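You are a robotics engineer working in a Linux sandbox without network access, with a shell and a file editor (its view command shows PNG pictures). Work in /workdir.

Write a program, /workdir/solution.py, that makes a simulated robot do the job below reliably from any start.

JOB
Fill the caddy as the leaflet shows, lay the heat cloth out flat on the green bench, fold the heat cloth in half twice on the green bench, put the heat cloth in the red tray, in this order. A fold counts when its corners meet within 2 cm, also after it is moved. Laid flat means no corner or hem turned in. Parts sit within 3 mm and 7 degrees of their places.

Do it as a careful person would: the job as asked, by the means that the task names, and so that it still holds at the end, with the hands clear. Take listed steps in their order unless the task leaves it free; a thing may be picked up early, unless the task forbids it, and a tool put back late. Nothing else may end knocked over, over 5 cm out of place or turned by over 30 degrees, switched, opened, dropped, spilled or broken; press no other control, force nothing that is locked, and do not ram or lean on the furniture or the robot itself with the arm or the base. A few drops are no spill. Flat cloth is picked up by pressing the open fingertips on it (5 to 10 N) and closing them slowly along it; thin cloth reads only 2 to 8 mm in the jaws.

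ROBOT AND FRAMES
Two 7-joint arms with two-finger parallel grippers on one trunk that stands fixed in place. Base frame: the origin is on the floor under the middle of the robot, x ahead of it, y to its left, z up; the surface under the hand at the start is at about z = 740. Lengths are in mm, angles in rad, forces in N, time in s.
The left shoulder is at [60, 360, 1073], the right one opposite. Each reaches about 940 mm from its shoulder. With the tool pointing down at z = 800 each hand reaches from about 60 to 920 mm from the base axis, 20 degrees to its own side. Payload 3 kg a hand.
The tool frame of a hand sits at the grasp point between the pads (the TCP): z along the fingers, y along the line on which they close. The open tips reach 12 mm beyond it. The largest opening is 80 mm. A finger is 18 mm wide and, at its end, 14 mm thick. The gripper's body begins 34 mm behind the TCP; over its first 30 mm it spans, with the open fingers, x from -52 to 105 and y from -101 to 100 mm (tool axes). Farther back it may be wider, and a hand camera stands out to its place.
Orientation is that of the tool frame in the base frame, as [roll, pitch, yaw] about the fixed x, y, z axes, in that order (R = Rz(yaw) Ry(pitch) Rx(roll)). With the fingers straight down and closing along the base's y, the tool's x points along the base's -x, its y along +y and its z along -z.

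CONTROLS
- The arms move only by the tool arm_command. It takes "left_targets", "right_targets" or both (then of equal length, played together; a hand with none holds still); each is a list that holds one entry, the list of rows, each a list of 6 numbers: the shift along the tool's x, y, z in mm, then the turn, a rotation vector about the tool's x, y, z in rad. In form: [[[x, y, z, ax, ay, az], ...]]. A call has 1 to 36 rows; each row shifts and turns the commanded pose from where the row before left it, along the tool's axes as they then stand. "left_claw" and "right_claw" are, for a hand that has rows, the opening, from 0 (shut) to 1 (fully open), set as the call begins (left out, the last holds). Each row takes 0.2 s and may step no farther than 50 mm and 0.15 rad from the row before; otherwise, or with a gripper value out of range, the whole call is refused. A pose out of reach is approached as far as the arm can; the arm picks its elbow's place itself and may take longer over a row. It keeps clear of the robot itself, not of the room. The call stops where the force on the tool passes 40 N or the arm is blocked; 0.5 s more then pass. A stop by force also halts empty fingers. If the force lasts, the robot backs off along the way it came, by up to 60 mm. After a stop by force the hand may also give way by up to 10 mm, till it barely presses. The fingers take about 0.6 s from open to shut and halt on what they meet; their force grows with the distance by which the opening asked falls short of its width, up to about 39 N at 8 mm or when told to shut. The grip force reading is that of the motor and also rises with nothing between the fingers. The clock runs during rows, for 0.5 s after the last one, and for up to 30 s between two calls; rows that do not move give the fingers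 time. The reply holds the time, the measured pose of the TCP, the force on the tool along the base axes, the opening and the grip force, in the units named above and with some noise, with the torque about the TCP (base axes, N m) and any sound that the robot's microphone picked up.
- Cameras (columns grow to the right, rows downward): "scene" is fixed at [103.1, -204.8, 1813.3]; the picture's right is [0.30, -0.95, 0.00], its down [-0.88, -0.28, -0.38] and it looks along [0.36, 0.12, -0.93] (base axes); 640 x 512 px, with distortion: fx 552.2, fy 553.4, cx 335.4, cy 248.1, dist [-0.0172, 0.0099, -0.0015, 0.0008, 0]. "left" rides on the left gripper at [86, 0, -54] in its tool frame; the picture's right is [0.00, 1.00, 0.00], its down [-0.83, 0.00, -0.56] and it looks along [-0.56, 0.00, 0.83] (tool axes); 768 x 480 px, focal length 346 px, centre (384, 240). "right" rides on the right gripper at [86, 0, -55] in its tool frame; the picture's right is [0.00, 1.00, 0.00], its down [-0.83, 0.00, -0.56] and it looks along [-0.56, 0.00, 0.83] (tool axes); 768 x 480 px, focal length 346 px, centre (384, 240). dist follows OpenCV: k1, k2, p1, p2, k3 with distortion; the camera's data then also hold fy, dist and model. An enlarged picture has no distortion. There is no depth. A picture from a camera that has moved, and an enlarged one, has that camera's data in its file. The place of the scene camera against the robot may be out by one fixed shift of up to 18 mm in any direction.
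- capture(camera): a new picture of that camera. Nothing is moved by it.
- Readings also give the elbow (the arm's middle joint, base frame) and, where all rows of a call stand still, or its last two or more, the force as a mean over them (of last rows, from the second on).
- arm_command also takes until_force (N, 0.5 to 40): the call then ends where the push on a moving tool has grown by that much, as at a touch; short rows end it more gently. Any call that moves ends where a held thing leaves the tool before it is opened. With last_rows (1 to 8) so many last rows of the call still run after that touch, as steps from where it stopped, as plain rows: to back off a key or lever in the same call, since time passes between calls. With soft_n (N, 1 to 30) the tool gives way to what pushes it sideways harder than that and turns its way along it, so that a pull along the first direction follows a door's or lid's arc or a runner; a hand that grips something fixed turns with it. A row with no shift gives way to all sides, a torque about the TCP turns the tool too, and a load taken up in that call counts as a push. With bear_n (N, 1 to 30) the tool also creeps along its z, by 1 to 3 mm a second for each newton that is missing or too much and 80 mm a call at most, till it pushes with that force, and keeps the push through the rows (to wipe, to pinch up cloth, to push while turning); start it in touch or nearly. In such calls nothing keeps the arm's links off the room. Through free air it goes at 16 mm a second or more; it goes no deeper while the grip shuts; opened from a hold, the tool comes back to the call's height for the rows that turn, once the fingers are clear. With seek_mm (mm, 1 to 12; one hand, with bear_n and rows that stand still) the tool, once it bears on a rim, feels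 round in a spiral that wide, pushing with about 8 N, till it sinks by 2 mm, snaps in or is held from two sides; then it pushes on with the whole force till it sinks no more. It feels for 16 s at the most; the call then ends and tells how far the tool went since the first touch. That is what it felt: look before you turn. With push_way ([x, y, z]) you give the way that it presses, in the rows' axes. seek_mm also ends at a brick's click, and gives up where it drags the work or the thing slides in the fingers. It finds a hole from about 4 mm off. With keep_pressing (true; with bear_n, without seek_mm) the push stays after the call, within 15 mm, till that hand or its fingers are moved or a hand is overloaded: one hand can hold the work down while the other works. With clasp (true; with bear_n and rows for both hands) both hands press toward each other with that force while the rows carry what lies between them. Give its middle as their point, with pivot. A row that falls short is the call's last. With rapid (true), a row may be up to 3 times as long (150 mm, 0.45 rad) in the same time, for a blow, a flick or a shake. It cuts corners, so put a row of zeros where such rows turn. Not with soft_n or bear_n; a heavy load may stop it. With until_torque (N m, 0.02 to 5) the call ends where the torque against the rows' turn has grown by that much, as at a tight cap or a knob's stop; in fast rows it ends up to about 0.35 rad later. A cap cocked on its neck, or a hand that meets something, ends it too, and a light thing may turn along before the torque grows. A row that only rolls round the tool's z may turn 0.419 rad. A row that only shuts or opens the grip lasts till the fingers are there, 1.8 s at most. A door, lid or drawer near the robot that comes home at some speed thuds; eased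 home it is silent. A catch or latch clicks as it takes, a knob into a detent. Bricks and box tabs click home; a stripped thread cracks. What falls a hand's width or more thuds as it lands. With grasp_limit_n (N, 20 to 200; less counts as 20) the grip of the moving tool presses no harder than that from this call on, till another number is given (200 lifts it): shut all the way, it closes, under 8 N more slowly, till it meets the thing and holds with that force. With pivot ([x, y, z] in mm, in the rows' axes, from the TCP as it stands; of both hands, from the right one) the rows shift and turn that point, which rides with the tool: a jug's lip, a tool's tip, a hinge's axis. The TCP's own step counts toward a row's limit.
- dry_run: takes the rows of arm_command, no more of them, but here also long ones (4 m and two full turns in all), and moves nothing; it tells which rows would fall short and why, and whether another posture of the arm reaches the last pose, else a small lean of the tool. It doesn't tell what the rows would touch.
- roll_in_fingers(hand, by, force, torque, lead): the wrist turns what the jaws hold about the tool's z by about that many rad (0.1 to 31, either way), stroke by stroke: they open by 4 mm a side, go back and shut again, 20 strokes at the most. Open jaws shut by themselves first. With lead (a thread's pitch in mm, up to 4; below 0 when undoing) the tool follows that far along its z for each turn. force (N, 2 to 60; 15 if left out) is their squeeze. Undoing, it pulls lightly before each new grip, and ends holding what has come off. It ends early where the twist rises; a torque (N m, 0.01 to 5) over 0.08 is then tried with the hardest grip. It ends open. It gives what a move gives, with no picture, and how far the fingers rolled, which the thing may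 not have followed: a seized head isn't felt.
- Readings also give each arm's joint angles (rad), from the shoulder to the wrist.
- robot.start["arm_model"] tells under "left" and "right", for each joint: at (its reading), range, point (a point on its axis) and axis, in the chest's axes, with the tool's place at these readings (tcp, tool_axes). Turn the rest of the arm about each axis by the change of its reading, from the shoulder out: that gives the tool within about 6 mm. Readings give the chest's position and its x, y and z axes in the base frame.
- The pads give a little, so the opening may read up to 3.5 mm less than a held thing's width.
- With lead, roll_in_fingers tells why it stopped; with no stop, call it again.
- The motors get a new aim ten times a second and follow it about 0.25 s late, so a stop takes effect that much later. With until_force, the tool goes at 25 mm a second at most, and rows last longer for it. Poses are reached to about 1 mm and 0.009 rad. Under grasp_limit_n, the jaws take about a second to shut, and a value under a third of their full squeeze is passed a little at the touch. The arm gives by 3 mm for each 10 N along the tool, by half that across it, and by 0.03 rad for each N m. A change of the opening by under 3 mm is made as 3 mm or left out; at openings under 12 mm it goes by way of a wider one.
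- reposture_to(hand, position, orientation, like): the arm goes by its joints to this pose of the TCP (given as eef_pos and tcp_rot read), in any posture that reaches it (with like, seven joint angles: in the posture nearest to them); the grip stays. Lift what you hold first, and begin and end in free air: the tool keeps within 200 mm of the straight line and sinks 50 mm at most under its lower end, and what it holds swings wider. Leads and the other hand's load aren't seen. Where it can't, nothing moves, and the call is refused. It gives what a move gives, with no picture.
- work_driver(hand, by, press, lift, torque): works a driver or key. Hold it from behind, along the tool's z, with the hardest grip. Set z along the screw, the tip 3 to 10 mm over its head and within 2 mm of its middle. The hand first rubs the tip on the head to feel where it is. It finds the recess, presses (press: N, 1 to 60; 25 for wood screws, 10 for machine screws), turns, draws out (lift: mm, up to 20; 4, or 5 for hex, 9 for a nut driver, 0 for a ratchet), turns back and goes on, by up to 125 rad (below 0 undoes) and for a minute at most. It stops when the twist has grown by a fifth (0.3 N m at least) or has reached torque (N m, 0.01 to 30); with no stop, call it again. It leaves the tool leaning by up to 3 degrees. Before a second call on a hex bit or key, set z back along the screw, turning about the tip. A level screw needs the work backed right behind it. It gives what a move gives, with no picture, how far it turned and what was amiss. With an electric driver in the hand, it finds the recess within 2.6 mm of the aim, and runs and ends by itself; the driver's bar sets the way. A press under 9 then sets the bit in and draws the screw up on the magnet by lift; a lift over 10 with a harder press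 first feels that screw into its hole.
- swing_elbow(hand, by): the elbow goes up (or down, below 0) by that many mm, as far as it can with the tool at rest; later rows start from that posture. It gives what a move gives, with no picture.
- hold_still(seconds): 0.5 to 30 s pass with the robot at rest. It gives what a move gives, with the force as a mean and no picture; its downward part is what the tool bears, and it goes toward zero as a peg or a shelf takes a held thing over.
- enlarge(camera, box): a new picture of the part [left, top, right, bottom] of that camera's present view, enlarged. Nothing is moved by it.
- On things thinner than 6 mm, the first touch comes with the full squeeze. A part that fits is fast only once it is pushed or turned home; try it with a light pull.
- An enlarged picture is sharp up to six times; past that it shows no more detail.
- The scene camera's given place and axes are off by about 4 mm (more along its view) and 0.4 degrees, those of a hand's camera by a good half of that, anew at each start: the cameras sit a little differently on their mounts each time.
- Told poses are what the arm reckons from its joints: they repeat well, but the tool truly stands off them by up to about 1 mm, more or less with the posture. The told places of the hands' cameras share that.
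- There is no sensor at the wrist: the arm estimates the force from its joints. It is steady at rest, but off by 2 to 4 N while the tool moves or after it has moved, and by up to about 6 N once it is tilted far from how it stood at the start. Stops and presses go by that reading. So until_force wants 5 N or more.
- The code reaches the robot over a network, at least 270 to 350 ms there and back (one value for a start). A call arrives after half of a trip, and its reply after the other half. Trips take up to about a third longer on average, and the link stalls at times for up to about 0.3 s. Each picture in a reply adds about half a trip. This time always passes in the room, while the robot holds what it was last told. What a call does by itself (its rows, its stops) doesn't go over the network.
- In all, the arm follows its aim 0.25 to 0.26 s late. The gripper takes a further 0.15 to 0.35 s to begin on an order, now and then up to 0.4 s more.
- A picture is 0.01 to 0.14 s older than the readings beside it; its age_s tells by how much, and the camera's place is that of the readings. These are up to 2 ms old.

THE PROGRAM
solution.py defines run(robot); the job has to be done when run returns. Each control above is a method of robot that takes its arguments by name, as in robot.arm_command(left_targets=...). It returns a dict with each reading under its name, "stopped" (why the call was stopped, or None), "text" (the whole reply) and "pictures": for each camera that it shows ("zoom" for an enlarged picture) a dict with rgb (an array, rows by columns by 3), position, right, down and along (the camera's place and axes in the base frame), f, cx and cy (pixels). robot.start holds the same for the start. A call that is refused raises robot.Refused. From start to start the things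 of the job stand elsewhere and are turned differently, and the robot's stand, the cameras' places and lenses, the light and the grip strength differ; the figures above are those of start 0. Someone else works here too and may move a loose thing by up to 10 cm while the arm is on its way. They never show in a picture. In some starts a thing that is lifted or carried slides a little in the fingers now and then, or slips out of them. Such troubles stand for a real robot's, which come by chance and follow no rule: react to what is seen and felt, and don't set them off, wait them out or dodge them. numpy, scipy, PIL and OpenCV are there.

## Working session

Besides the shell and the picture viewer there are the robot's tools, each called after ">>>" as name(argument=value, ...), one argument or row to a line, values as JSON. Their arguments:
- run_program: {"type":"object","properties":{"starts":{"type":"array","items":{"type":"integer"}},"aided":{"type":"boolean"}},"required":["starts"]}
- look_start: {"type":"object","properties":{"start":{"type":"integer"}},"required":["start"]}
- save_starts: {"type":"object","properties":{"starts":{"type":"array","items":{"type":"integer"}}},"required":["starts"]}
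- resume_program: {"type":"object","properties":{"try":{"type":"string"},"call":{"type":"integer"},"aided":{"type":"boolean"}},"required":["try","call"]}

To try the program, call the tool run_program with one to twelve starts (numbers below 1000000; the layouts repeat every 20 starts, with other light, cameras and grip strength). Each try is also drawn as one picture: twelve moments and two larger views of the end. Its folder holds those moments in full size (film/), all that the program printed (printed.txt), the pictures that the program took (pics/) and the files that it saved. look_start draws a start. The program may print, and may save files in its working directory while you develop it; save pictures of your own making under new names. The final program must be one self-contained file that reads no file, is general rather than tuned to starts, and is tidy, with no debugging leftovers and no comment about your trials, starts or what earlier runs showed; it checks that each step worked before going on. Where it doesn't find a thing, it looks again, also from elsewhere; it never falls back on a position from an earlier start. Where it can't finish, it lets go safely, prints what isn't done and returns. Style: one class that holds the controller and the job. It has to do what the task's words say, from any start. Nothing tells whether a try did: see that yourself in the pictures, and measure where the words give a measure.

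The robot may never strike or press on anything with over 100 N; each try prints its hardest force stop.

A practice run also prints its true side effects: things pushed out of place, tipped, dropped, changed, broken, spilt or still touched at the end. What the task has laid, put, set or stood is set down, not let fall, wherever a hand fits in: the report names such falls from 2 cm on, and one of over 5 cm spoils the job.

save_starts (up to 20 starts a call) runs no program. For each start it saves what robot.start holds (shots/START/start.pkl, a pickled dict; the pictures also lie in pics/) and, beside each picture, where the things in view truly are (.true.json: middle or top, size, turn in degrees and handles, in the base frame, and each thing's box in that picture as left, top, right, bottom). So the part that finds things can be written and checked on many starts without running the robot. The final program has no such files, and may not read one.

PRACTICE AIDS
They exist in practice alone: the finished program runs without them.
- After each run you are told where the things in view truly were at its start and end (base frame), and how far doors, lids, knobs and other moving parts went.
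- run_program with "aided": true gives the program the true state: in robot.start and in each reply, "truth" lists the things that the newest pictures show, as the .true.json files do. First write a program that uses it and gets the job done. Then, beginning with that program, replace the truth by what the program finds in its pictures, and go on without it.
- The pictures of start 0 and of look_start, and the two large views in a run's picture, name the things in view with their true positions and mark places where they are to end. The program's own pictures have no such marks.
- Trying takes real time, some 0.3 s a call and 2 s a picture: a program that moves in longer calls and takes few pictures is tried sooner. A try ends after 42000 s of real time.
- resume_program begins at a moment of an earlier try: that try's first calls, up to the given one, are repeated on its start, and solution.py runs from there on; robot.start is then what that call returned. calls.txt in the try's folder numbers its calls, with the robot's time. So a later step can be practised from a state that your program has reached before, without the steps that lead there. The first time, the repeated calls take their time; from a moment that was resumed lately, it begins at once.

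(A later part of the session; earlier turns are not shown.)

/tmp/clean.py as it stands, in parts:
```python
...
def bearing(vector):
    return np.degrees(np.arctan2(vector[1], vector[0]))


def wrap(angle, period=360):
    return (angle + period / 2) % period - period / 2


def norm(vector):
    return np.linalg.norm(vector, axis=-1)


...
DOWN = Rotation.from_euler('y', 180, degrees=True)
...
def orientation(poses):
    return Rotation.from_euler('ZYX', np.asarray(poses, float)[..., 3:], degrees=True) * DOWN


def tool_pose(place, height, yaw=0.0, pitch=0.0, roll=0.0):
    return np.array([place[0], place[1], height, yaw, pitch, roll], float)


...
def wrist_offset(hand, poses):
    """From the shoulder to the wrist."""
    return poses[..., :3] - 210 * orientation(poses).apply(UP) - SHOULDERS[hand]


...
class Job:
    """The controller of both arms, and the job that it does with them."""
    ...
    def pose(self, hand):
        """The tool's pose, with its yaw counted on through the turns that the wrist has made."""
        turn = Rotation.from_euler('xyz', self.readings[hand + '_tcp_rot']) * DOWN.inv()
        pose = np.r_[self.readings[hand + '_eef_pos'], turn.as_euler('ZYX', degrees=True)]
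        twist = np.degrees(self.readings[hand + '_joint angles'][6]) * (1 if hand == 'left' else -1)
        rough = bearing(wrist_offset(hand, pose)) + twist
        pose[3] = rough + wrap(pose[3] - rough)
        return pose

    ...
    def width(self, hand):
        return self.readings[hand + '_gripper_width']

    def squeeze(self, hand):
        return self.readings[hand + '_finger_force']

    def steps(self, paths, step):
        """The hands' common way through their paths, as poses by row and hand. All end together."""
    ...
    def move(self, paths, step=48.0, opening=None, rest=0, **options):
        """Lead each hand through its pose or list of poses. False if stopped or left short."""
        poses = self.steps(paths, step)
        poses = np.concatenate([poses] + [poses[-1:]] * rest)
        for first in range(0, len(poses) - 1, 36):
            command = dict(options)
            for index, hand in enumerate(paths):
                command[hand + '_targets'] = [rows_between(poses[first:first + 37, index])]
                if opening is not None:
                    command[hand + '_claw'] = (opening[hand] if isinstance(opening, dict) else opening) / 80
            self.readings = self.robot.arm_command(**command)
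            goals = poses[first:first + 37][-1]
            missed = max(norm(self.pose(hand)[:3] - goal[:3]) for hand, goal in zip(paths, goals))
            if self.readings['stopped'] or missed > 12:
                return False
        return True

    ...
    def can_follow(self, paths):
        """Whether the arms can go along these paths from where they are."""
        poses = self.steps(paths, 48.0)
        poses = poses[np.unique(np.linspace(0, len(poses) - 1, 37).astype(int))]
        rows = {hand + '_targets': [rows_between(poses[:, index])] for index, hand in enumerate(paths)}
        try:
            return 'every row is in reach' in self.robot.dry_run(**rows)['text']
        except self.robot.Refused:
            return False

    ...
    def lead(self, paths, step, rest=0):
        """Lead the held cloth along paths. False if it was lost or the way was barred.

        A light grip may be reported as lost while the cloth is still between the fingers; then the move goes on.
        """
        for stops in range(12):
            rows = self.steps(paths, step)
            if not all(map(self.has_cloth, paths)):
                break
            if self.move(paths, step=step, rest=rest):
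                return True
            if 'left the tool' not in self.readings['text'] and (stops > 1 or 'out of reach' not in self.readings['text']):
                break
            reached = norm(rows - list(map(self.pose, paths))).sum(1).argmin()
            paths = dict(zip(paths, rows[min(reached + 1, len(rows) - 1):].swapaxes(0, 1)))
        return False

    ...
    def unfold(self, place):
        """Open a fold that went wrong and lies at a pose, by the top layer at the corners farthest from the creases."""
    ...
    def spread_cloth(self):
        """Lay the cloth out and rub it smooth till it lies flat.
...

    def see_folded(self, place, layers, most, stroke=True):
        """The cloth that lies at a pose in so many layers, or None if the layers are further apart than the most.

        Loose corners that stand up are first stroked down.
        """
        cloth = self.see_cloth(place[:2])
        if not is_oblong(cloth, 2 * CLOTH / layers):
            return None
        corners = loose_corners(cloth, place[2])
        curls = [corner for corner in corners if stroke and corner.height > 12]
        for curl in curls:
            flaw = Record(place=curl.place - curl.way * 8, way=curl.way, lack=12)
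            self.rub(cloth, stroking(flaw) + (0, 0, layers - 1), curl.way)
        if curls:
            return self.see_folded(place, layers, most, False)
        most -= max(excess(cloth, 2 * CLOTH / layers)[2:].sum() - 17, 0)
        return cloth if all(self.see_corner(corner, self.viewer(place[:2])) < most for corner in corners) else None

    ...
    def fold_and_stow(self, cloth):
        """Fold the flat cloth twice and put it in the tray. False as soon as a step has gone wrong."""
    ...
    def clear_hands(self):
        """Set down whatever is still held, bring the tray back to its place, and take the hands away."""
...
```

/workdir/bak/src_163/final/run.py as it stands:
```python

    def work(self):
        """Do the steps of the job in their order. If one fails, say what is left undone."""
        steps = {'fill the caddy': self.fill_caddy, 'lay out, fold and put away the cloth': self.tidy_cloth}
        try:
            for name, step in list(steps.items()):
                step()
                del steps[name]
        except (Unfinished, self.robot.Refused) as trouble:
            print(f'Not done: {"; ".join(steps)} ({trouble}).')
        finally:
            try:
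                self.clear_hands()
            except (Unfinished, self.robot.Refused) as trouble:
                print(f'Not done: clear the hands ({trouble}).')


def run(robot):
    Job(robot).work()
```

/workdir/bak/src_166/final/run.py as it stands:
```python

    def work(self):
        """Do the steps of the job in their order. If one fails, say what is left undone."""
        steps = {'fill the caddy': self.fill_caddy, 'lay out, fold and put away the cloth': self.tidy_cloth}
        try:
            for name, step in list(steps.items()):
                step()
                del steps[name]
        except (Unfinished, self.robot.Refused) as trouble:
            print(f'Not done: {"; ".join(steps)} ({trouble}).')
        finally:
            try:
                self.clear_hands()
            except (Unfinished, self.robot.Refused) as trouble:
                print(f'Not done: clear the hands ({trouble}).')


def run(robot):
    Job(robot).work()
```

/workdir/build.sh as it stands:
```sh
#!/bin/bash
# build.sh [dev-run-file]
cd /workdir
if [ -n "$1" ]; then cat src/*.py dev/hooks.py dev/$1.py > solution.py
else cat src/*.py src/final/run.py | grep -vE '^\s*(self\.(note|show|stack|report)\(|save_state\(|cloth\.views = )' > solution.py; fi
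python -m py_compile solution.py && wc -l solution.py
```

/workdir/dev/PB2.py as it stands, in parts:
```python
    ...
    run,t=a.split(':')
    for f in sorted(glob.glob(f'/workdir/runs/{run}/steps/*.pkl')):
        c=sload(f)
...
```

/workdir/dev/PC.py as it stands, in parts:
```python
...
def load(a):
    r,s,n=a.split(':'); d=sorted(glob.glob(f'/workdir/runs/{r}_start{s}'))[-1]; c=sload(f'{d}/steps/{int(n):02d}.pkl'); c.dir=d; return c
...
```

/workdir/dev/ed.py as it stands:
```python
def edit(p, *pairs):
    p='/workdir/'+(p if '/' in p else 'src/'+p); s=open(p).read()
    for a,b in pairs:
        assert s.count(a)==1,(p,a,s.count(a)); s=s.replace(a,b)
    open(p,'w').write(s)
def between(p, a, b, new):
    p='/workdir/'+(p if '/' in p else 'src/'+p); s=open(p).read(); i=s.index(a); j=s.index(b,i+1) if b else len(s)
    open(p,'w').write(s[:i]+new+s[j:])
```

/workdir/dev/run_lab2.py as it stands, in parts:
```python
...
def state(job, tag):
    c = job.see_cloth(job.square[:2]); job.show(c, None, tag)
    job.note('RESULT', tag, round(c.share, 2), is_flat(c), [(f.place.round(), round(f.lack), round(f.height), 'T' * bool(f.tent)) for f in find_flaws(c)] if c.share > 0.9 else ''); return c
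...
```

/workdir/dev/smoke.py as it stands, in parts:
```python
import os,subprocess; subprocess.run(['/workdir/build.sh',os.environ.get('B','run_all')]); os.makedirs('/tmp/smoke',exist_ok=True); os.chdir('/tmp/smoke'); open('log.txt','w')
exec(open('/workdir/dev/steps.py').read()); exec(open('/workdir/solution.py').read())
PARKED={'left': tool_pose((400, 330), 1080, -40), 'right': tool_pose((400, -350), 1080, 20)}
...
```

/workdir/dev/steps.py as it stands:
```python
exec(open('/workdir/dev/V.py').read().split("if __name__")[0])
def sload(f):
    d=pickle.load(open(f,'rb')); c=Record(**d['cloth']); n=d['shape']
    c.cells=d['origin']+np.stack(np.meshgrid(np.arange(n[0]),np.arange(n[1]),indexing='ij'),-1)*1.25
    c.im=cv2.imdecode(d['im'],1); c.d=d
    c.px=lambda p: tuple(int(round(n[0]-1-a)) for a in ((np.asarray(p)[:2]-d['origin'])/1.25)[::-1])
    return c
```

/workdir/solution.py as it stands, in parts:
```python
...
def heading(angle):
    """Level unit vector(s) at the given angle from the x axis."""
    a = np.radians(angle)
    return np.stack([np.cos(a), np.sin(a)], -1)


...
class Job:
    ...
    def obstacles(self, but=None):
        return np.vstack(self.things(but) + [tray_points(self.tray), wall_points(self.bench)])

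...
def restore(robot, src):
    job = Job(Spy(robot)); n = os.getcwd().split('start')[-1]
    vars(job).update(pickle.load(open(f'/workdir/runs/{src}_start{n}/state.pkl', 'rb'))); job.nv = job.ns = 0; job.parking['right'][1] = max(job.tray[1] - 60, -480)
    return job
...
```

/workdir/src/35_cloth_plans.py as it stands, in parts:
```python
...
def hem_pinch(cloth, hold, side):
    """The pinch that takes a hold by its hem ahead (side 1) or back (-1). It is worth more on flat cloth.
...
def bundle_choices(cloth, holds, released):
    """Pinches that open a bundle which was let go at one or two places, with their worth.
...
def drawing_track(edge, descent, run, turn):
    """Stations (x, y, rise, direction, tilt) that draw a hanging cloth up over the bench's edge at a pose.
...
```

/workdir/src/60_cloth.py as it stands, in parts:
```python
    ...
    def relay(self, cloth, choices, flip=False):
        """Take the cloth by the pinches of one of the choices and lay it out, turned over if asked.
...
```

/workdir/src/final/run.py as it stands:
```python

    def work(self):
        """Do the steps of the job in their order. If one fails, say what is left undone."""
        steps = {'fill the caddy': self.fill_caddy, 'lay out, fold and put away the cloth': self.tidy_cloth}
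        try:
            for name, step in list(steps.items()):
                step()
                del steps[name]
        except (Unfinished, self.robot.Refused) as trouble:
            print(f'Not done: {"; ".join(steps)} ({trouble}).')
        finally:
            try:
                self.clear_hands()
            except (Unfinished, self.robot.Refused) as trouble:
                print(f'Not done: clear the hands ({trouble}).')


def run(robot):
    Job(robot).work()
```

```bash
cd /workdir && sed -n 1,355p src/35_cloth_plans.py; sed -n 430,450p src/35_cloth_plans.py
```

```text
# ---------------------------------------------------------------- planning for the cloth
# A pinch has a place, an opening, and the direction along which it raises a ridge of cloth.

FINGERTIP = np.array([0.0, 0.0, 12.0])
HANG = 1120.0   # height from which the cloth hangs free
STAND = 160.0   # x of the front of the robot's own stand


def hem_pinch(cloth, hold, side):
    """The pinch that takes a hold by its hem ahead (side 1) or back (-1). It is worth more on flat cloth.

    One fingertip stands on the bench, and the other draws the hem up against it.
    """
    hem = hold.hems[int(side < 0)]
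    inward = across(hem) * side
    place = hold.place + hem * (hold.angle < 125) * (INSET + max(90 - hold.angle, 0) / 3)
    edge = (cloth.outline - place) @ np.transpose([hem, inward])
    place = place + inward * (15 + 18 * hold.deep + edge[(np.abs(edge) < (11, 6)).all(1), 1].min(initial=0))
    under = place + grid((-7, -7), (8, 30), 7).reshape(-1, 2) @ [hem, inward]
    heights = np.where(value_at(cloth, cloth.mask, under) > 0.5, value_at(cloth, cloth.heights, under), 25)
    return Record(place=place, along=bearing(hem), opening=39 + 3 * hold.deep, roll=0.0 if hold.deep else 2.0 * side, kind='corner' if hold.angle < 125 else 'hem',
                  worth=hold.worth * np.interp(np.percentile(heights, 70), (5, 12, 25), (1, 0.7, 0.3)))


def hand_points(pose):
    """Points on the bulky parts of a hand."""
    body = [(x, y, -z) for x in (-27, 27) for y in range(-100, 101, 25) for z in (35, 100)]
    rest = [(x, 0, -z) for x in (-52, 106) for z in (48, 100)] + [(*point, -180) for point in ring(58, 12)[0]]
    return pose[:3] + orientation(pose).apply(body + rest)


def hands_apart(rows):
    """Whether the hands keep clear of each other in each row of their poses."""
    return all(clearance(one, 80, hand_points(other))[0] > 18 for row in rows for one, other in combinations(row, 2))


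def crowding(poses):
    """By how much a hand lacks room from the other arm."""
    return sum(max(200 - norm(np.linspace(SHOULDERS[hand][:2], pose[:2], 12)[:-2] - poses[OTHER[hand]][:2]).min(), 0)
               for hand, pose in poses.items() if OTHER[hand] in poses)


def bench_poses(hand, place, yaw, roll, opening, points, liked=0.0):
    """The poses with the fingertips on the bench that are in reach and clear, with their costs.

    The best, with room and near the pitch that is liked, come first.
    """
    poses = np.array([
        pose_with(FINGERTIP, at(place, BENCH + np.abs(np.sin(np.radians([pitch, roll]))) @ (9, opening / 2 + 12)),
                  tool_pose(place, 0, yaw, pitch, roll)) for pitch in (0, -8, 8, -16, 16, -24, 24, 32)])
    poses = poses[np.maximum(strain(hand, poses), strain(hand, raised(poses, 900))) < 0]
    rooms = clearance(poses, opening, points[norm(points[:, :2] - place) < 300], closing=True) if len(poses) else []
    return sorted(((pose, 0.25 * abs(pose[4] - liked) + 0.7 * max(15 - room, 0))
                   for pose, room in zip(poses, rooms) if room > 5), key=lambda each: each[1])


def bench_pose(*arguments):
    """The best of these poses, or None, with its cost."""
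    return next(iter(bench_poses(*arguments)), (None, np.inf))


def air_pose(hand, place, height, yaw, wish=(0, 0)):
    """A pose in the air, with its pitch and roll as near to a wish as the arm's reach allows."""
    leans = sorted(product(range(-40, 41, 10), repeat=2), key=lambda lean: np.hypot(*lean))
    poses = np.array([tool_pose(place, height, yaw, *np.add(wish, lean)) for lean in leans])
    return poses[np.maximum(strain(hand, poses), 0).argmin()]


def room_along(path, opening, points):
    """How near the hand comes to any of the points on its way through the poses."""
    return clearance(np.linspace(path[:-1], path[1:], 8).reshape(-1, 6), opening, points).min()


def laying_path(hand, place, yaw, back, height, points, pitch=0.0):
    """The slanting way on which a hand lays hanging cloth down at a place, or None if it has no room.

    It is shallow at first, so that the lower hem trails and is not rolled under.
    """
    for end, _ in bench_poses(hand, place, yaw, 0, 54, points, pitch):
        path = np.array([air_pose(hand, place + back * share, 765 + (height - 765) * rise, yaw, end[4:])
                         for share, rise in ((1, 1), (0.92, 0.96), (0.66, 0.85), (0.45, 0.55), (0.22, 0.26))]
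                        + [end + np.r_[10 * unit(back), 13, 0, 0, 0], end + (0, 0, 5, 0, 0, 0)])
        if room_along(np.vstack([path, raised(end, 900)]), 36, points) > 10:
            return path
    return None


def facing(station):
    """The poses of hands that face each other at a station: (x, y, height, direction, distance).

    When they are close together, their wrists lean apart.
    """
    x, y, height, angle, span = station
    lean = (np.interp(span, (170, 260), (-12, 0)), 0)
    return {hand: air_pose(hand, (x, y) - heading(angle + yaw) * span / 2, height, angle + yaw, lean)
            for hand, yaw in OUTWARD.items()}


def station_of(poses):
    left, right = poses['left'], poses['right']
    return np.r_[(left + right)[:3] / 2, wrap(bearing(left - right) - 90), norm((left - right)[:2])]


def swinging_paths(poses, stations):
    """The ways of both hands from their poses through stations. They come to face each other by the first."""
    stations = np.vstack([station_of(poses), stations])
    paths = {hand: [pose] for hand, pose in poses.items()}
    for index, (start, end) in enumerate(zip(stations, stations[1:])):
        count = int(max(norm(end[:3] - start[:3]) / 90, abs(end[3] - start[3]) / 15)) + 1
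        for share in np.arange(1, count + 1) / count:
            for hand, pose in facing(start + (end - start) * share).items():
                if index == 0:
                    pose[3:] += (1 - share) * (poses[hand] - facing(start)[hand])[3:]
                paths[hand].append(pose)
    return {hand: np.array(path) for hand, path in paths.items()}


def lifting_paths(poses, square):
    """The ways on which one or both hands lift the cloth from their pinches, till it hangs over the work square."""
    poses = {hand: raised(pose, max(pose[2], 860)) for hand, pose in poses.items()}
    if len(poses) == 1:
        return {hand: np.array([pose, air_pose(hand, (pose[:2] + square[:2]) / 2, 1100, pose[3]),
                                air_pose(hand, square[:2], 1200, square[2])]) for hand, pose in poses.items()}
    *middle, _, angle, span = station_of(poses)
    span = min(span, max(span - 20, 150))
    return swinging_paths(poses, [(*(middle + square[:2]) / 2, 1050, angle, span), (*square[:2], HANG, square[2], span)])


def pinch_plans(pinches, points):
    """Ways to make one or two pinches, best first: the pose of each hand, its pinch, and a cost."""
    plans = []
    for hands in (['left', 'right'], ['right', 'left']):
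        held = dict(zip(hands, pinches))
        if len(held) == 2 and unit(held['left'].place - held['right'].place)[1] < -0.3:
            continue
        options = []
        for hand, pinch in held.items():
            other = held.get(OTHER[hand])
            line = bearing(other.place - pinch.place) if other else pinch.along
            natural = OUTWARD[hand] + wrap(line - OUTWARD[hand]) + wrap(pinch.along - line)
            options.append([
                [(pose, cost + 0.08 * abs(turn) * bool(other) + 4 * (wrap(line - OUTWARD[hand] + 20) / 90) ** 2)
                 for pose, cost in bench_poses(hand, pinch.place, natural + turn, pinch.roll * (-1 if turn else 1),
                                               pinch.opening, points)] for turn in (0, -180, 180)])
        for leans in product(*options):
            for choice in sorted(product(*leans), key=lambda choice: sum(cost for _, cost in choice)):
                poses, costs = zip(*choice)
                if len(poses) == 1 or clearance(poses[0], 80, hand_points(poses[1]))[0] > 20:
                    poses = dict(zip(hands, poses))
                    plans.append(Record(poses=poses, pinches=held, cost=sum(costs) + 0.5 * crowding(poses)))
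                    break
    return sorted(plans, key=lambda plan: plan.cost)


def hem_choices(cloth, holds):
    """Pinches at two holds that seem to be on one hem, or else at one hold, with their worth.

    On a cloth that lies open, a pinch askew of that hem would twist its corner over.
    """
    firsts, seconds = ([(hold, hem_pinch(cloth, hold, side)) for hold in holds] for side in (1, -1))
    choices = [(pinch.worth - 1, [pinch]) for _, pinch in firsts + seconds]
    for (first, one), (second, other) in product(firsts, seconds):
        hem, span = (second.along - first.along) % (2.0 * len(cloth.outline)), norm(second.place - first.place)
        if hem < CLOTH + 50 and norm(other.place - one.place) > 135:
            askew = max(abs(wrap(pinch.along - bearing(other.place - one.place), 180)) for pinch in (one, other))
            vain = first.vain and second.vain or cloth.share > 0.75 and askew > 45
            choices.append((one.worth + other.worth + np.interp(hem / span, (1.3, 1.8), (0.8, 0)) - vain
                            + np.interp(span, (150, 230, 305, 318, 342, 360), (0, 0.2, 0.25, 0.45, 0.45, -0.4)), [one, other]))
    return choices


def bundle_choices(cloth, holds, released):
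    """Pinches that open a bundle which was let go at one or two places, with their worth.

    What trailed farthest is a true corner. The bundle is stretched between that and the end by which it was held.
    """
    pinches = [(norm(np.subtract(released, hold.place)).min(), hem_pinch(cloth, hold, side)) for hold in holds for side in (1, -1)]
    length = max(reach for reach, _ in pinches)
    tips = [(pinch.worth / 2 + (reach - length) / 100, pinch) for reach, pinch in pinches]
    return [(worth - 1, [tip]) for worth, tip in tips] + [
        (worth + end.worth / 2 - reach / 200, [end, tip])
        for (worth, tip), (reach, end) in product(tips, pinches) if norm(tip.place - end.place) > 150]


def spreading_plans(choices, square, points):
    """Ways to make the pinches of one of the choices and lift the cloth, best first."""
    choices = sorted(choices, key=lambda choice: -choice[0])
    for first in range(0, len(choices), 8):
        plans = [(plan.cost - 70 * worth, plan) for worth, pinches in choices[first:first + 8]
                 for plan in pinch_plans(pinches, points)[:3]]
        for _, plan in sorted(plans, key=lambda each: each[0])[:6]:
            plan.paths = lifting_paths(plan.poses, square)
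            if hands_apart(zip(*plan.paths.values())):
                yield plan


def pat(ahead, rise):
    """Stations (ahead, rise) at which shut fingertips come down gently to a rise and stay there a while."""
    return [(ahead, rise + more) for more in (2, 1.1, 0.4, 0, 0, 0)]


def track(place, way, stations):
    """The points, with their heights over the bench, of stations (ahead, rise) from a place on."""
    return np.array([np.r_[place + way * ahead, rise] for ahead, rise in stations])


def smoothing_path(pose, way):
    """The way of shut fingertips that presses a hem flat which was let go at a pose, and draws the cloth taut."""
    stations = [(-10, 22), (-12, 12), (-17, 6)] + pat(-20, 0.7) + [(12, 0.9), (12, 0.9)]
    return pose + np.pad(track(0, way, stations), ((0, 0), (0, 3)))


def stroking(flaw):
    """The track of shut fingertips that opens what is turned in on top: a light stroke that lingers on its crease."""
    creases = [spot for spot in (-24, -15, -6, 3, 12) if min(flaw.lack, 20) - 30 < spot < flaw.lack - 3]
    pats = [station for spot in creases for station in pat(spot, 1.4) + [(spot, 3.4)]]
    return track(flaw.place, flaw.way, [(-flaw.lack - 30, 3.4)] + pats + [(flaw.lack + 14, 3.4)])


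def pressing(flaw):
    """The track of shut fingertips that draws out a tent or a pleat, which would roll under if stroked.

    The ridge of a tent is pressed inward and down, first beside the flaw, where it is more open.
    """
    if flaw.lack >= 20:
        return track(flaw.place, flaw.way, [(-20, 12)] + pat(-20, 0.5) + [(min(flaw.lack, 40) - 18, 0.5)])
    ridge, height = min(1.2 * flaw.lack - 18, 0), max(flaw.height, 8)
    press = [(ridge, height + 6), (ridge - 1, height), (0.3 * ridge - 12, 0.55 * height)] + pat(-17, 0.7)
    pull = [(flaw.lack * share - 17, 0.9) for share in (0.25, 0.5, 0.75, 1, 1, 1)]
    return np.vstack([track(flaw.place + flaw.hem * 24, flaw.way, press + [(-17, height + 6)]),
                      track(flaw.place, flaw.way, press + pull)])


def rubbing_plans(cloth, spots, way, points):
    """Ways to lead shut fingertips along a track, best first. Where it can, the other hand pins an open cloth."""
    inside = cloth.cells[grown(cloth.mask, -20)]
    pins = [(inside[norm(inside - spots[0, :2] + turned(way, turn) * distance).argmin()], abs(turn) / 5)
            for turn, distance in product((0, -35, 35), (170, 230)) if cloth.share > 0.7]
    plans = []
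    for pin, cost in pins + [(None, 100)]:
        tips = [Record(place=spot, along=bearing(way * side), opening=0, roll=0.0, kind='rub')
                for spot, side in ((spots[-1, :2], -1), (pin, 1)) if spot is not None]
        for plan in pinch_plans(tips, points)[:3]:
            plan.hand, *others = plan.poses
            plan.track = plan.poses[plan.hand] + np.pad(spots - at(spots[-1], 0), ((0, 0), (0, 3)))
            start = plan.poses[plan.hand] = plan.track[0] + (0, 0, 1.2, 0, 0, 0)
            plan.cost += cost
            if clearance(start, 0, points)[0] > 5 and all(
                    clearance(start, 0, hand_points(plan.poses[other]))[0] > 20 for other in others):
                plans.append(plan)
    return sorted(plans, key=lambda plan: plan.cost)


def halving_paths(poses, place):
    """Each hand's way to lift the cloth, lay it at a pose, and press the new crease forward and flat.

    The way down is shallow at first, so that the hems trail, and then drags the layers no more.
    """
    stations = [(-240, 196), (-240, 171), (-82, 110), (-38, 60), (-7, 20), (0, 7),
                (2, 26), (4, 18), (11, 13), (16, 8), (19, 2), (19, 2), (19, 2), (19, 9)]
    left, right = poses['left'], poses['right']
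    middle, turn = (left + right)[:2] / 2, wrap(place[2] + 90 - bearing(left - right), 180)
    return {hand: np.array([pose + (0, 0, 196, 0, 0, 0)] + [
        np.r_[placed((65 + ahead, 0), place) + turned(pose[:2] - middle, turn), pose[2:] + (rise, turn, 0, 0)]
        for ahead, rise in stations]) for hand, pose in poses.items()}


def ridge_pinch(middle, inward):
    """The pinch that raises a ridge square to a hem."""
    return Record(place=middle + inward * 15, along=bearing(inward), kind='fold', opening=45, roll=0.0)


def halving_plans(middles, upper, lengthwise, room_at, points, quarterings):
    """Ways to pinch both ends of a middle line of the flat cloth and lay it folded at a place, best first.

    That line best has the direction lengthwise, and the half toward the way upper is best on top.
    The crease ends up where there are quarterings for it.
    """
    def line(plan):
        return bearing(plan.poses['left'] - plan.poses['right'])

    area = np.vstack([ring(1.0, 40, square=True)[0], (0, 0)]) * (CLOTH / 4 + 45, CLOTH / 2) - (45, 0)
    plans = [plan for ends in (middles[::2], middles[1::2])
             for plan in pinch_plans([ridge_pinch(end, unit(other - end)) for end, other in (ends, ends[::-1])], points)[:3]]
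    for plan in sorted(plans, key=lambda plan: (abs(wrap(line(plan) - lengthwise, 180)) > 45, plan.cost)):
        facing_angle = line(plan) - 90
        for side in (0, 180) if heading(facing_angle) @ (upper - 0.1) < 0 else (180, 0):
            angles = facing_angle + side + np.array([0, -20, 20, -45, 45, -70, 70, -89, 89])
            ways = ((place, halving_paths(plan.poses, place))
                    for place in resting_places(room_at, area, angles[np.abs(wrap(angles - 85)) < 125], (500, -70)))
            free = ((place, paths) for place, paths in ways if all(
                strain(hand, path).max() < 0 and room_along(path[2:7], 40, points) > 10 for hand, path in paths.items())
                and any(quarterings(placed((CLOTH / 4 + 10, 0), place), -heading(place[2]))))
            for place, paths in islice(free, 3):
                yield Record(**vars(plan), place=place, paths=paths, turn=wrap(place[2] - facing_angle, 180))


def drawing_twist(bench):
    """How far to the left of its way the second crease faces while the cloth is drawn. The way bends to that side."""
    return -45 if bench[:, 0].min() - STAND > 100 else 45


def drawing_track(edge, descent, run, turn):
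    """Stations (x, y, rise, direction, tilt) that draw a hanging cloth up over the bench's edge at a pose.

    After a descent (ahead, rise, tilt) they run across the bench and turn, with the cloth trailing like a cart.
    """
    skew, turns = 55 * np.sign(turn), np.linspace(0, turn, 8)
    arc = (run, 0) - 183 * np.sign(turn) * across(heading(skew + turns) - heading(skew))
    stations = np.array([(ahead, 0, rise, 0, tilt) for ahead, rise, tilt in descent + [(140, 16, 0)]]
                        + [(*place, 28, angle, 0) for place, angle in zip(arc, turns)]
                        + [(*arc[-1] + heading(turn) * 6, 27, turn, 0)])
    return np.column_stack([placed(stations[:, :2], edge), stations[:, 2:] + (0, edge[2], 0)])


def drawing_tracks(bench, tray, room_at):
    """Tracks over an edge of the bench that end with the cloth pointing at the tray, with their costs.

    Where the robot's stand leaves no room at the front edge, they go over the right one.
    There the hand tilts, so as to reach out under the hand rail.
    """
    front, right = bench.min(0)
    if drawing_twist(bench) < 0:
        out = -min(60, (front - STAND) / 2)
        descent = [(out, 265, 0), (out, 130, 0), (out, 31, 0), (out + 15, 16, 0), (20, 16, 0)]
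        lanes = (480, 70), (440, 70), (400, 70), (370, 70), (345, 65), (330, 60), (315, 55), (300, 50)
        tracks = [(abs(beside - 400) / 20 - 0.5 * turn - 0.3 * run, drawing_track((front, tray[1] + beside, 0), descent, run, -turn))
                  for beside, turn in lanes for run in (325, 295, 265)]
    else:
        descent = [(130, 265, 0), (50, 255, 80), (-58, 240, 80), (-58, 178, 80), (-100, 140, 60), (-80, 80, 38),
                   (-45, 35, 24), (-10, 22, 18), (50, 16, 0)]
        tracks = [(-0.1 * (behind + run) - 0.5 * turn, drawing_track((tray[0] + behind, right, 90), descent, run, turn))
                  for behind in (320, 290, 260) for run, turn in ((505, 110), (470, 110), (450, 100), (420, 90))]
    diamond = turned(ring(CLOTH / 4, 16, square=True)[0], 45) - (100, 0)
    return [(cost + max(10 - min(room_at(placed(diamond, pose)).min() for pose in track[-10:, [0, 1, 3]]), 0), track)
            for cost, track in tracks]


def drawing(track, twist, lean):
    """The poses of a hand along a track, and those that then bend the held corner up into a fin.

    The new crease faces a twist to the left of the way, and for the fin the hand turns to that.
    """
    end, angle = track[-1, :2], track[-1, 3]
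    leans = Rotation.from_euler('YZY', [(tilt, -2 * twist, lean - 45) for tilt in track[:, 4]], degrees=True)
    lay = np.array([pose_with(FINGERTIP, at(place, BENCH + rise), tool_pose(place, 0, *angles + (direction, 0, 0)))
                    for (*place, rise, direction, _), angles in zip(track, leans.as_euler('ZYX', degrees=True))])
    bend = np.array([pose_with(FINGERTIP, at(end + heading(angle + twist) * ahead, BENCH + rise),
                               lay[-1] + np.r_[0, 0, 0, twist, 45, 0] * share)
                     for ahead, rise, share in ((4, 17, 0.25), (8, 10.4, 0.5), (8, 9.4, 0.75), (8, 8.4, 1), (5, 7.4, 1))])
    return Record(lay=lay, bend=bend, twist=twist, place=np.r_[end - heading(angle) * 88, angle])


def work_square(room_at, points):
    """The pose at which the spread cloth has most room while both hands reach its corners."""
    centres = grid((330, -330), (800, 200), 10).reshape(-1, 2)
    area = np.vstack([ring(1.0, 56, square=True)[0], grid((-1, -1), (1.1, 1.1), 0.4).reshape(-1, 2)]) * CLOTH / 2
    spots = {hand: np.array([(-1, y), (1, y)]) * (CLOTH / 2 - INSET) for hand, y in (('left', 1), ('right', -1))}
    found = []
    for angle in range(-30, 31, 5):
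        room = room_at(centres[:, None] + turned(area, angle)).min(1)
        cost = 0.2 * abs(angle) + np.interp(room, (-200, 15, 35, 70), (700, 25, 5, 0))
        for hand, corners in spots.items():
            level = norm(centres[:, None] + turned(corners, angle) - SHOULDERS[hand][:2])
            cost += 0.15 * np.maximum(level.max(1) - 680, 0) + 0.15 * np.maximum(350 - level.min(1), 0)
        found += [(cost[index], np.append(centres[index], angle)) for index in np.argsort(cost)[:40]]

    def full_cost(candidate):
        cost, pose = candidate
        return cost + sum(min(bench_pose(hand, place, OUTWARD[hand] + pose[2], 0, 40, points)[1], 40)
                          for hand, corners in spots.items() for place in placed(corners, pose))

    return min(sorted(found, key=lambda candidate: candidate[0])[:200], key=full_cost)[1]
```

```bash
cd /workdir && ./build.sh && cp solution.py /tmp/clean.py && cat > dev/fuzz.py <<'E'
import sys, glob, random, time, traceback, pickle, os
SEED=int(sys.argv[1]); T=float(sys.argv[2]); sys.argv=sys.argv[:1]
exec(open('/workdir/dev/steps.py').read()); exec(compile(open('/tmp/clean.py').read(),'clean','exec'))
random.seed(SEED); seen=set()
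M=sys.monitoring; M.use_tool_id(1,'c')
def ln(code,n):
    if code.co_filename=='clean': seen.add(n)
    return M.DISABLE
M.register_callback(1,M.events.LINE,ln); M.set_events(1,M.events.LINE)
PARKED={'left': tool_pose((400, 330), 1080, -40), 'right': tool_pose((400, -350), 1080, 20)}
class Fake:
    Refused=KeyboardInterrupt; start={}
    def __init__(s,p): s.p={h:PARKED[h].copy() for h in PARKED}; s.w={h:80.0 for h in PARKED}; s.t=0.0; s.f=p
    def hold_still(s,**k): return s.read()
    def read(s,stopped=None):
        r=dict(t=s.t,stopped=stopped,text=stopped or '')
        for h,p in s.p.items():
            r.update({h+'_eef_pos':p[:3].tolist(),h+'_tcp_rot':orientation(p).as_euler('xyz').tolist(),h+'_gripper_width':float(s.w[h]),h+'_finger_force':random.choice([1.,7.,7.,20.,30.]),
                      h+'_joint angles':[0]*6+[np.radians(p[3]-bearing(wrist_offset(h,p)))*(1 if h=='left' else -1)]})
        return r
    def reposture_to(s,hand,position,orientation,like):
        e=(Rotation.from_euler('xyz',orientation)*DOWN.inv()).as_euler('ZYX',degrees=True); s.p[hand]=np.r_[position,e]; return s.read()
    def arm_command(s,**k):
        import json; json.dumps(k)
        stop=random.choice(['the held thing left the tool','force','out of reach']) if random.random()<s.f else None
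        for h in s.p:
            rows=k.get(h+'_targets',[[]])[0]; assert len(rows)<=36 and (h+'_targets' not in k or rows)
            for r in rows[:len(rows)//2] if stop else rows:
                r=np.array(r); assert norm(r[:3])<=50 and norm(r[3:])<=0.15,r
                R=orientation(s.p[h]); e=(R*Rotation.from_rotvec(r[3:])*DOWN.inv()).as_euler('ZYX',degrees=True); e[0]=s.p[h][3]+wrap(e[0]-s.p[h][3]); s.p[h]=np.r_[s.p[h][:3]+R.apply(r[:3]),e]
            if h+'_claw' in k:
                assert 0<=k[h+'_claw']<=1
                s.w[h]=max(k[h+'_claw']*80,0 if random.random()<3*s.f else 4.2)
            if stop and random.random()<.3 and s.w[h]<6: s.w[h]=0
            s.t+=0.2*len(rows)
        return s.read(stop)
    def dry_run(s,**k): return dict(text='every row is in reach' if random.random()>3*s.f else 'no')
runs=[r for r in glob.glob('/workdir/runs/1[67]?_start*') if os.path.exists(r+'/state.pkl') and len(glob.glob(r+'/steps/*.pkl'))>2]
t0=time.time(); n=0; errs={}
class Out(Exception): pass
while time.time()-t0<T:
    run=random.choice(runs); job=Job.__new__(Job); job.robot=Fake(random.choice([0,.03,.1])); job.readings=job.robot.read()
    vars(job).update(dict(avoided=[],released=[],failures=[],held=None)); vars(job).update(pickle.load(open(run+'/state.pkl','rb')))
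    if job.square is None: continue
    cs=[sload(f) for f in sorted(glob.glob(run+'/steps/*.pkl'))]
    for c in cs:
        if not hasattr(c,'shades'): c.shades=np.random.rand(*c.mask.shape)
    job.calls=0; mode=random.choice(['spread','spread','fold','fold','unfold'])
    flats=[c for c in cs if c.share>.8]; halves=[c for c in cs if .5<c.share<.56] or cs; qs=[c for c in cs if c.share<.29] or cs
    def see(place):
        job.calls+=1
        if job.calls>9: raise Out
        f=sys._getframe(1)
        if random.random()<.12: return random.choice(cs)
        if f.f_code.co_name=='see_folded': return random.choice(halves if f.f_locals['layers']==2 else qs)
        if f.f_code.co_name=='unfold': return random.choice(qs)
        if job.calls>1 and random.random()<.6 and hasattr(job,'lastc'): return job.lastc
        job.lastc=random.choice(flats or cs); return job.lastc
    job.see_cloth=see; job.spot_cloth=lambda: job.square[:2]; job.see_corner=lambda *a: np.float64(random.choice([5,5,5,30]))
    job.see_tray=lambda: setattr(job,'tray',job.tray_home-(0,random.choice([0,40,90]),0))
    try:
        try:
            if mode=='spread': job.spread_cloth()
            elif mode=='fold': job.fold_and_stow(max(cs,key=lambda c:c.share))
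            else: job.unfold(job.square)
        except (Out,Unfinished): pass
        job.clear_hands()
    except Unfinished: pass
    except Exception:
        s=traceback.format_exc(); k=s[-200:]
        if k not in errs: print(run,mode,s[-1200:])
        errs[k]=errs.get(k,0)+1
    n+=1
print(n,list(errs.values())); pickle.dump(seen,open(f'/tmp/seen{SEED}.pkl','wb'))
E
(OMP_NUM_THREADS=1 timeout 200 python dev/fuzz.py 1 120 > /tmp/f1.txt 2>&1 &) ; OMP_NUM_THREADS=1 timeout 200 python dev/fuzz.py 2 120 2>&1 | tail -60; sleep 8; tail -60 /tmp/f1.txt; python - <<'E'
import pickle,glob,ast
seen=set().union(*[pickle.load(open(f,'rb')) for f in glob.glob('/tmp/seen*.pkl')])
src=open('/tmp/clean.py').read(); L=src.split('\n')
a=[i for i,l in enumerate(L) if 'handling the cloth' in l][0]
for n in sorted({x.lineno for x in ast.walk(ast.parse(src)) if isinstance(x,ast.stmt) and not isinstance(x,ast.FunctionDef)}):
    if n>a and n not in seen and '"""' not in L[n-1]: print(n,L[n-1][:130].strip())
E
```

```text
2490 solution.py
38 []
34 []
1950 cells = grid((150, -700), (1000, 700), 5)
1951 views = [self.look_from(place, 1230) for place in ((520, 150), (520, -80))]
1952 for view, thing in product(views, self.things()):
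1953 hide(view, thing)
1954 mask = largest(heap(views, cells, self.bench))
1955 return cells[mask].mean(0) if mask.any() else self.tray[:2]
1959 views = [self.look_from(self.tray[:2] + shift, 1230, hand='right') for shift in ((30, 250), (30, 0))]
1960 if self.tray_home is None:
1961 self.cameras['right'].cast = views[0].cast = views[1].cast = colour_cast(views)
1962 self.bench = box((0, 0, 0), (self.bench[:, 0].min(), find_bench(views)[:, 1].min()), self.bench.max(0))
1963 self.tray = find_tray(views, self.bench)
1967 place = (SHOULDERS[hand][:2] + (420, 0)) * (1, 0.45)
1968 yaw = bearing(place - SHOULDERS[hand][:2])
1969 views = [self.look_from(place, 1230, 34, yaw + turn, hand=hand) for turn in (90, -90)]
1970 shift = mounting_shift(views, grid(place - 300, place + 300, 1.5))
1971 self.cameras[hand].error[:2] += shift
1979 for _ in range(4):
1980 hand = self.viewer(place)
1981 yaw = LOOKING[hand]
1982 views = [self.look_from(place + turned(offset, yaw), 1230, pitch, yaw, at(place, BENCH), 255, hand)
1984 for view, thing in product(views, self.things()):
1985 hide(view, thing)
1986 cells = grid(place - 260, place + 260, 1.25)
1987 cloth = find_cloth(views, cells, gap(self.bench, cells) < -3)
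1988 if cloth is None:
1989 place = self.spot_cloth()
1990 continue
1991 middle = (cloth.outline.min(0) + cloth.outline.max(0)) / 2
1992 if norm(middle - place) < 20 or norm(cloth.outline - place).max() < 250:
1993 break
1994 place = middle
1995 if cloth is None:
1996 raise Unfinished('the cloth was not found')
1997 return cloth
2122 return
2148 self.move({hand: smoothing_path(end, unit((end - paths[hand][-2])[:2])) for hand, end in ends.items()},
2193 raise Unfinished('the cloth is out of reach')
2249 last = tries(flaw)[-1]
2250 flaw.stroked = last.stroked == (flaw.lack < last.lack - 6)
2270 raise Unfinished('the cloth would not lie flat and fold true')
2285 self.relay(cloth, hem_choices(cloth, find_holds(cloth)))
2286 return None
2293 self.put_cloth_down()
2294 return None
2326 return None
2333 self.rise(hands)
2334 return None
2347 view = self.look_from(corner.place, 1230, 34, LOOKING[hand], at(corner.place, BENCH), 105, hand)
2348 for thing in self.things():
2349 hide(view, thing)
2350 return raggedness(view, corner, 4 * self.in_tray(corner.place))
2363 flaw = Record(place=curl.place - curl.way * 8, way=curl.way, lack=12)
2364 self.rub(cloth, stroking(flaw) + (0, 0, layers - 1), curl.way)
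2366 return self.see_folded(place, layers, most, False)
2396 self.pinch(plan.poses, {'right': 10}, 8)
2446 return True
2454 self.see_tray()
2455 for hand in SHOULDERS:
2456 self.align_camera(hand)
2457 self.see_tray()
2458 self.tray_home = self.tray
2459 self.make_room()
2460 while not self.fold_and_stow(self.spread_cloth()):
2461 print('A fold did not come out true. Spreading the cloth anew.')
2468 elif self.held and self.holds(self.held):
2469 self.set_down(self.held, self.pose('left')[4])
2475 steps = {'fill the caddy': self.fill_caddy, 'lay out, fold and put away the cloth': self.tidy_cloth}
2476 try:
2477 for name, step in list(steps.items()):
2478 step()
2479 del steps[name]
2481 print(f'Not done: {"; ".join(steps)} ({trouble}).')
2483 try:
2484 self.clear_hands()
2486 print(f'Not done: clear the hands ({trouble}).')
2490 Job(robot).work()
```

```bash
cd /workdir && python - <<'E'
import sys; sys.path.insert(0,'dev')
from ed import edit
edit('src/final/run.py', ("""        try:
            for name, step in list(steps.items()):
                step()
                del steps[name]
        except (Unfinished, self.robot.Refused) as trouble:
""", """        troubles = (Unfinished, self.robot.Refused, ValueError)  # the last, where a picture leaves nothing to measure
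        try:
            for name, step in list(steps.items()):
                step()
                del steps[name]
        except troubles as trouble:
"""), ("""            except (Unfinished, self.robot.Refused) as trouble:
""", """            except troubles as trouble:
"""))
E
./build.sh; python - <<'E'
import ast,re
src=open('/workdir/solution.py').read(); t=ast.parse(src)
for f in ast.walk(t):
    if isinstance(f,ast.FunctionDef):
        st={n.id for n in ast.walk(f) if isinstance(n,ast.Name) and isinstance(n.ctx,ast.Store)}|{a.arg for a in f.args.args}
        ld={n.id for n in ast.walk(f) if isinstance(n,ast.Name) and isinstance(n.ctx,ast.Load)}
        if st-ld-{'_','self'}: print('unused',f.name,st-ld-{'_','self'})
        if len(re.findall(r'\b'+f.name+r'\b',src))<2: print('uncalled',f.name)
ld={n.id for n in ast.walk(t) if isinstance(n,ast.Name) and isinstance(n.ctx,ast.Load)}
for n in t.body:
    if isinstance(n,ast.Assign):
        for x in ast.walk(n):
            if isinstance(x,ast.Name) and isinstance(x.ctx,ast.Store) and x.id not in ld: print('const',x.id)
    if isinstance(n,(ast.Import,ast.ImportFrom)):
        for a in n.names:
            if (a.asname or a.name) not in ld: print('import',a.name)
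cls=[c for c in t.body if isinstance(c,ast.ClassDef) and c.name=='Job'][0]
have={f.name for f in cls.body if isinstance(f,ast.FunctionDef)}|{n.attr for n in ast.walk(cls) if isinstance(n,ast.Attribute) and isinstance(n.ctx,ast.Store)}
print('missing',{n.attr for n in ast.walk(cls) if isinstance(n,ast.Attribute) and getattr(n.value,'id','')=='self'}-have)
print(max(map(len,src.split('\n'))), sum(len(l)>130 for l in src.split('\n')))
E
sed -n 1,70p solution.py; grep -nEi 'truth|open\(|pickle|debug|trial|earlier|\brun [0-9]|start [0-9]' solution.py; awk 'length>130{print FILENAME":"FNR": "$0}' src/*.py | grep -v 'self.note\|self.show'
```

```text
2491 solution.py
uncalled __init__
const _
missing set()
163 7
"""Fill the stringer caddy, spread the heat cloth, fold it twice and put it in the red tray.

Lengths are in mm and angles in degrees, in the robot's base frame, unless said otherwise.
"""
from contextlib import suppress
from itertools import combinations, compress, islice, product
from types import SimpleNamespace as Record

import cv2
import numpy as np
from scipy.ndimage import binary_fill_holes, map_coordinates, minimum_filter1d
from scipy.optimize import least_squares
from scipy.spatial import KDTree
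from scipy.spatial.transform import Rotation

BENCH = 740.0
UP = np.array([0.0, 0.0, 1.0])

# The caddy in its own frame: x along the rows, y toward the row of tubes.
CADDY_HALF = (85.0, 55.0)
CADDY_TOP = BENCH + 34
HOLE_FLOOR = BENCH + 8
TUBE_HOLES = [(-63.0, 28.0), (-21.0, 28.0), (21.0, 28.0), (63.0, 28.0)]
DOTS = [(x, 7.0) for x, _ in TUBE_HOLES]
CANDLE_HOLES = [(-60.0, -28.0), (-20.0, -28.0)]
BLOCK_HOLE = (19.0, -28.0)
GLUE_HOLE = (60.0, -28.0)
HOLE_RADII = [11.9] * 4 + [9.7, 9.7, 14.0, 14.9]
TUBE_COLOURS = ('red', 'black', 'blue', 'green')

# Per kind of part: the band of heights that shows its colour, and the heights to grip it at.
TUBE = Record(radius=11.1, height=114.0, band=(101.5, 113.2), grips=(90, 100, 108), square=False)
PARTS = {
    **{colour: TUBE for colour in TUBE_COLOURS},
    'candle': Record(radius=9.0, height=85.0, band=(0.0, 74.8), grips=(58, 65, 72), square=False),
    'block': Record(radius=12.8, height=50.0, band=(0.3, 49.6), grips=(43, 46, 50), square=True),
    'glue': Record(radius=13.8, height=88.0, band=(0.0, 62.0), grips=(57, 61, 65), square=False),
}

# Ranges of log(red/green), log(blue/green) and log(green), each relative to the bench's own.
COLOURS = {
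    'red': ((0.7, 9), (-0.17, 0.5), (-9, 9)),
    'black': ((0.02, 0.4), (0.05, 0.48), (-9, 0.1)),
    'blue': ((-0.5, 0.15), (0.48, 9), (-9, 9)),
    'green': ((-9, 0.02), (-9, -0.27), (-9, 9)),
    'candle': ((0.06, 0.36), (0.01, 0.38), (-0.6, 9)),
    'block': ((0.14, 0.45), (-0.25, 0.2), (-0.85, 9)),
    'glue': ((-9, -0.05), (0.38, 9), (-9, 9)),
    'wood': ((0.35, 0.75), (-0.42, -0.07), (-0.4, 9)),
    'paper': ((0.12, 0.38), (0.0, 0.28), (-0.45, 9)),
    'cloth': ((0.16, 0.62), (-0.35, 0.33), (-9, 9)),
    'bench': ((-0.22, 0.1), (-0.15, 0.27), (-9, 9)),
}
PALE = ('block', 'candle', 'cloth', 'paper')  # these turn white in strong light
LOOKALIKES = {'block': 'cloth', 'candle': 'cloth', 'black': 'black'}  # wide patches of these can pass for a part


# ---------------------------------------------------------------- geometry

def heading(angle):
    """Level unit vector(s) at the given angle from the x axis."""
    a = np.radians(angle)
    return np.stack([np.cos(a), np.sin(a)], -1)


def bearing(vector):
    return np.degrees(np.arctan2(vector[1], vector[0]))


def wrap(angle, period=360):
424:    def outline(seen_from, trial):
425:        return part_outline(seen_from, PARTS[name], trial[:2], trial[2], foot)
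464:    def top_likeness(trial):
466:        colours = sample(view, np.log(view.rgb + 10), at(placed(patch, trial), BENCH + part.radius))
src/30_cloth_vision.py:201:         for flaws, points, way, most, highest in ((at_corners, corner[None], ways[index], 8, 8.5), (at_hems, hem, outward, 10, 14)):
src/35_cloth_plans.py:23:     return Record(place=place, along=bearing(hem), opening=39 + 3 * hold.deep, roll=0.0 if hold.deep else 2.0 * side, kind='corner' if hold.angle < 125 else 'hem',
src/35_cloth_plans.py:179:     pinches = [(norm(np.subtract(released, hold.place)).min(), hem_pinch(cloth, hold, side)) for hold in holds for side in (1, -1)]
src/35_cloth_plans.py:329:         tracks = [(abs(beside - 400) / 20 - 0.5 * turn - 0.3 * run, drawing_track((front, tray[1] + beside, 0), descent, run, -turn))
src/60_cloth.py:225:         paths = (laying_path(hand, middle + heading(angle) * reach, angle, -(reach + 270) * heading(angle), 1210, self.obstacles())
src/60_cloth.py:277:             self.lay_with_both(1 if (middle - cloth.centre) @ heading(angle) > 0 else -1, flip, self.released and cloth.share < 0.7)
src/60_cloth.py:340:                 pinches = self.relay(cloth, bundle_choices(cloth, holds, self.released) if bundled else hem_choices(cloth, holds), flip)
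```

```bash
cd /workdir && cp solution.py /tmp/before.py && python - <<'E'
import sys; sys.path.insert(0,'dev')
from ed import edit
edit('src/30_cloth_vision.py', ("((at_corners, corner[None], ways[index], 8, 8.5), (at_hems, hem, outward, 10, 14)):", "((at_corners, corner[None], ways[index], 8, 8.5),\n"+" "*50+"(at_hems, hem, outward, 10, 14)):"))
edit('src/35_cloth_plans.py', ("roll=0.0 if hold.deep else 2.0 * side, kind='corner' if hold.angle < 125 else 'hem',\n", "roll=0.0 if hold.deep else 2.0 * side,\n"+" "*18+"kind='corner' if hold.angle < 125 else 'hem',\n"),
 ("hem_pinch(cloth, hold, side)) for hold in holds for side in (1, -1)]\n    length", "hem_pinch(cloth, hold, side))\n"+" "*15+"for hold in holds for side in (1, -1)]\n    length"),
 ("- 0.3 * run, drawing_track((front,", "- 0.3 * run,\n"+" "*19+"drawing_track((front,"))
edit('src/60_cloth.py', ("-(reach + 270) * heading(angle), 1210, self.obstacles())\n                 for reach", "-(reach + 270) * heading(angle), 1210,\n"+" "*29+"self.obstacles()) for reach"),
 ("> 0 else -1, flip, self.released and", "> 0 else -1, flip,\n"+" "*31+"self.released and"),
 ("pinches = self.relay(cloth, bundle_choices(cloth, holds, self.released) if bundled", "pinches = self.relay(\n"+" "*20+"cloth, bundle_choices(cloth, holds, self.released) if bundled"))
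E
./build.sh; python - <<'E'
import ast
print(ast.dump(ast.parse(open('/tmp/before.py').read()))==ast.dump(ast.parse(open('/workdir/solution.py').read())))
E
mkdir -p bak && cp solution.py bak/final_171.py && cp -r src bak/src_171; md5sum solution.py; tail -22 solution.py
```

```text
2497 solution.py
True
26e6fb77ce70b500f79cbd891cdffc06  solution.py
        for hand in SHOULDERS:
            self.park(hand)

    def work(self):
        """Do the steps of the job in their order. If one fails, say what is left undone."""
        steps = {'fill the caddy': self.fill_caddy, 'lay out, fold and put away the cloth': self.tidy_cloth}
        troubles = (Unfinished, self.robot.Refused, ValueError)  # the last, where a picture leaves nothing to measure
        try:
            for name, step in list(steps.items()):
                step()
                del steps[name]
        except troubles as trouble:
            print(f'Not done: {"; ".join(steps)} ({trouble}).')
        finally:
            try:
                self.clear_hands()
            except troubles as trouble:
                print(f'Not done: clear the hands ({trouble}).')


def run(robot):
    Job(robot).work()
```

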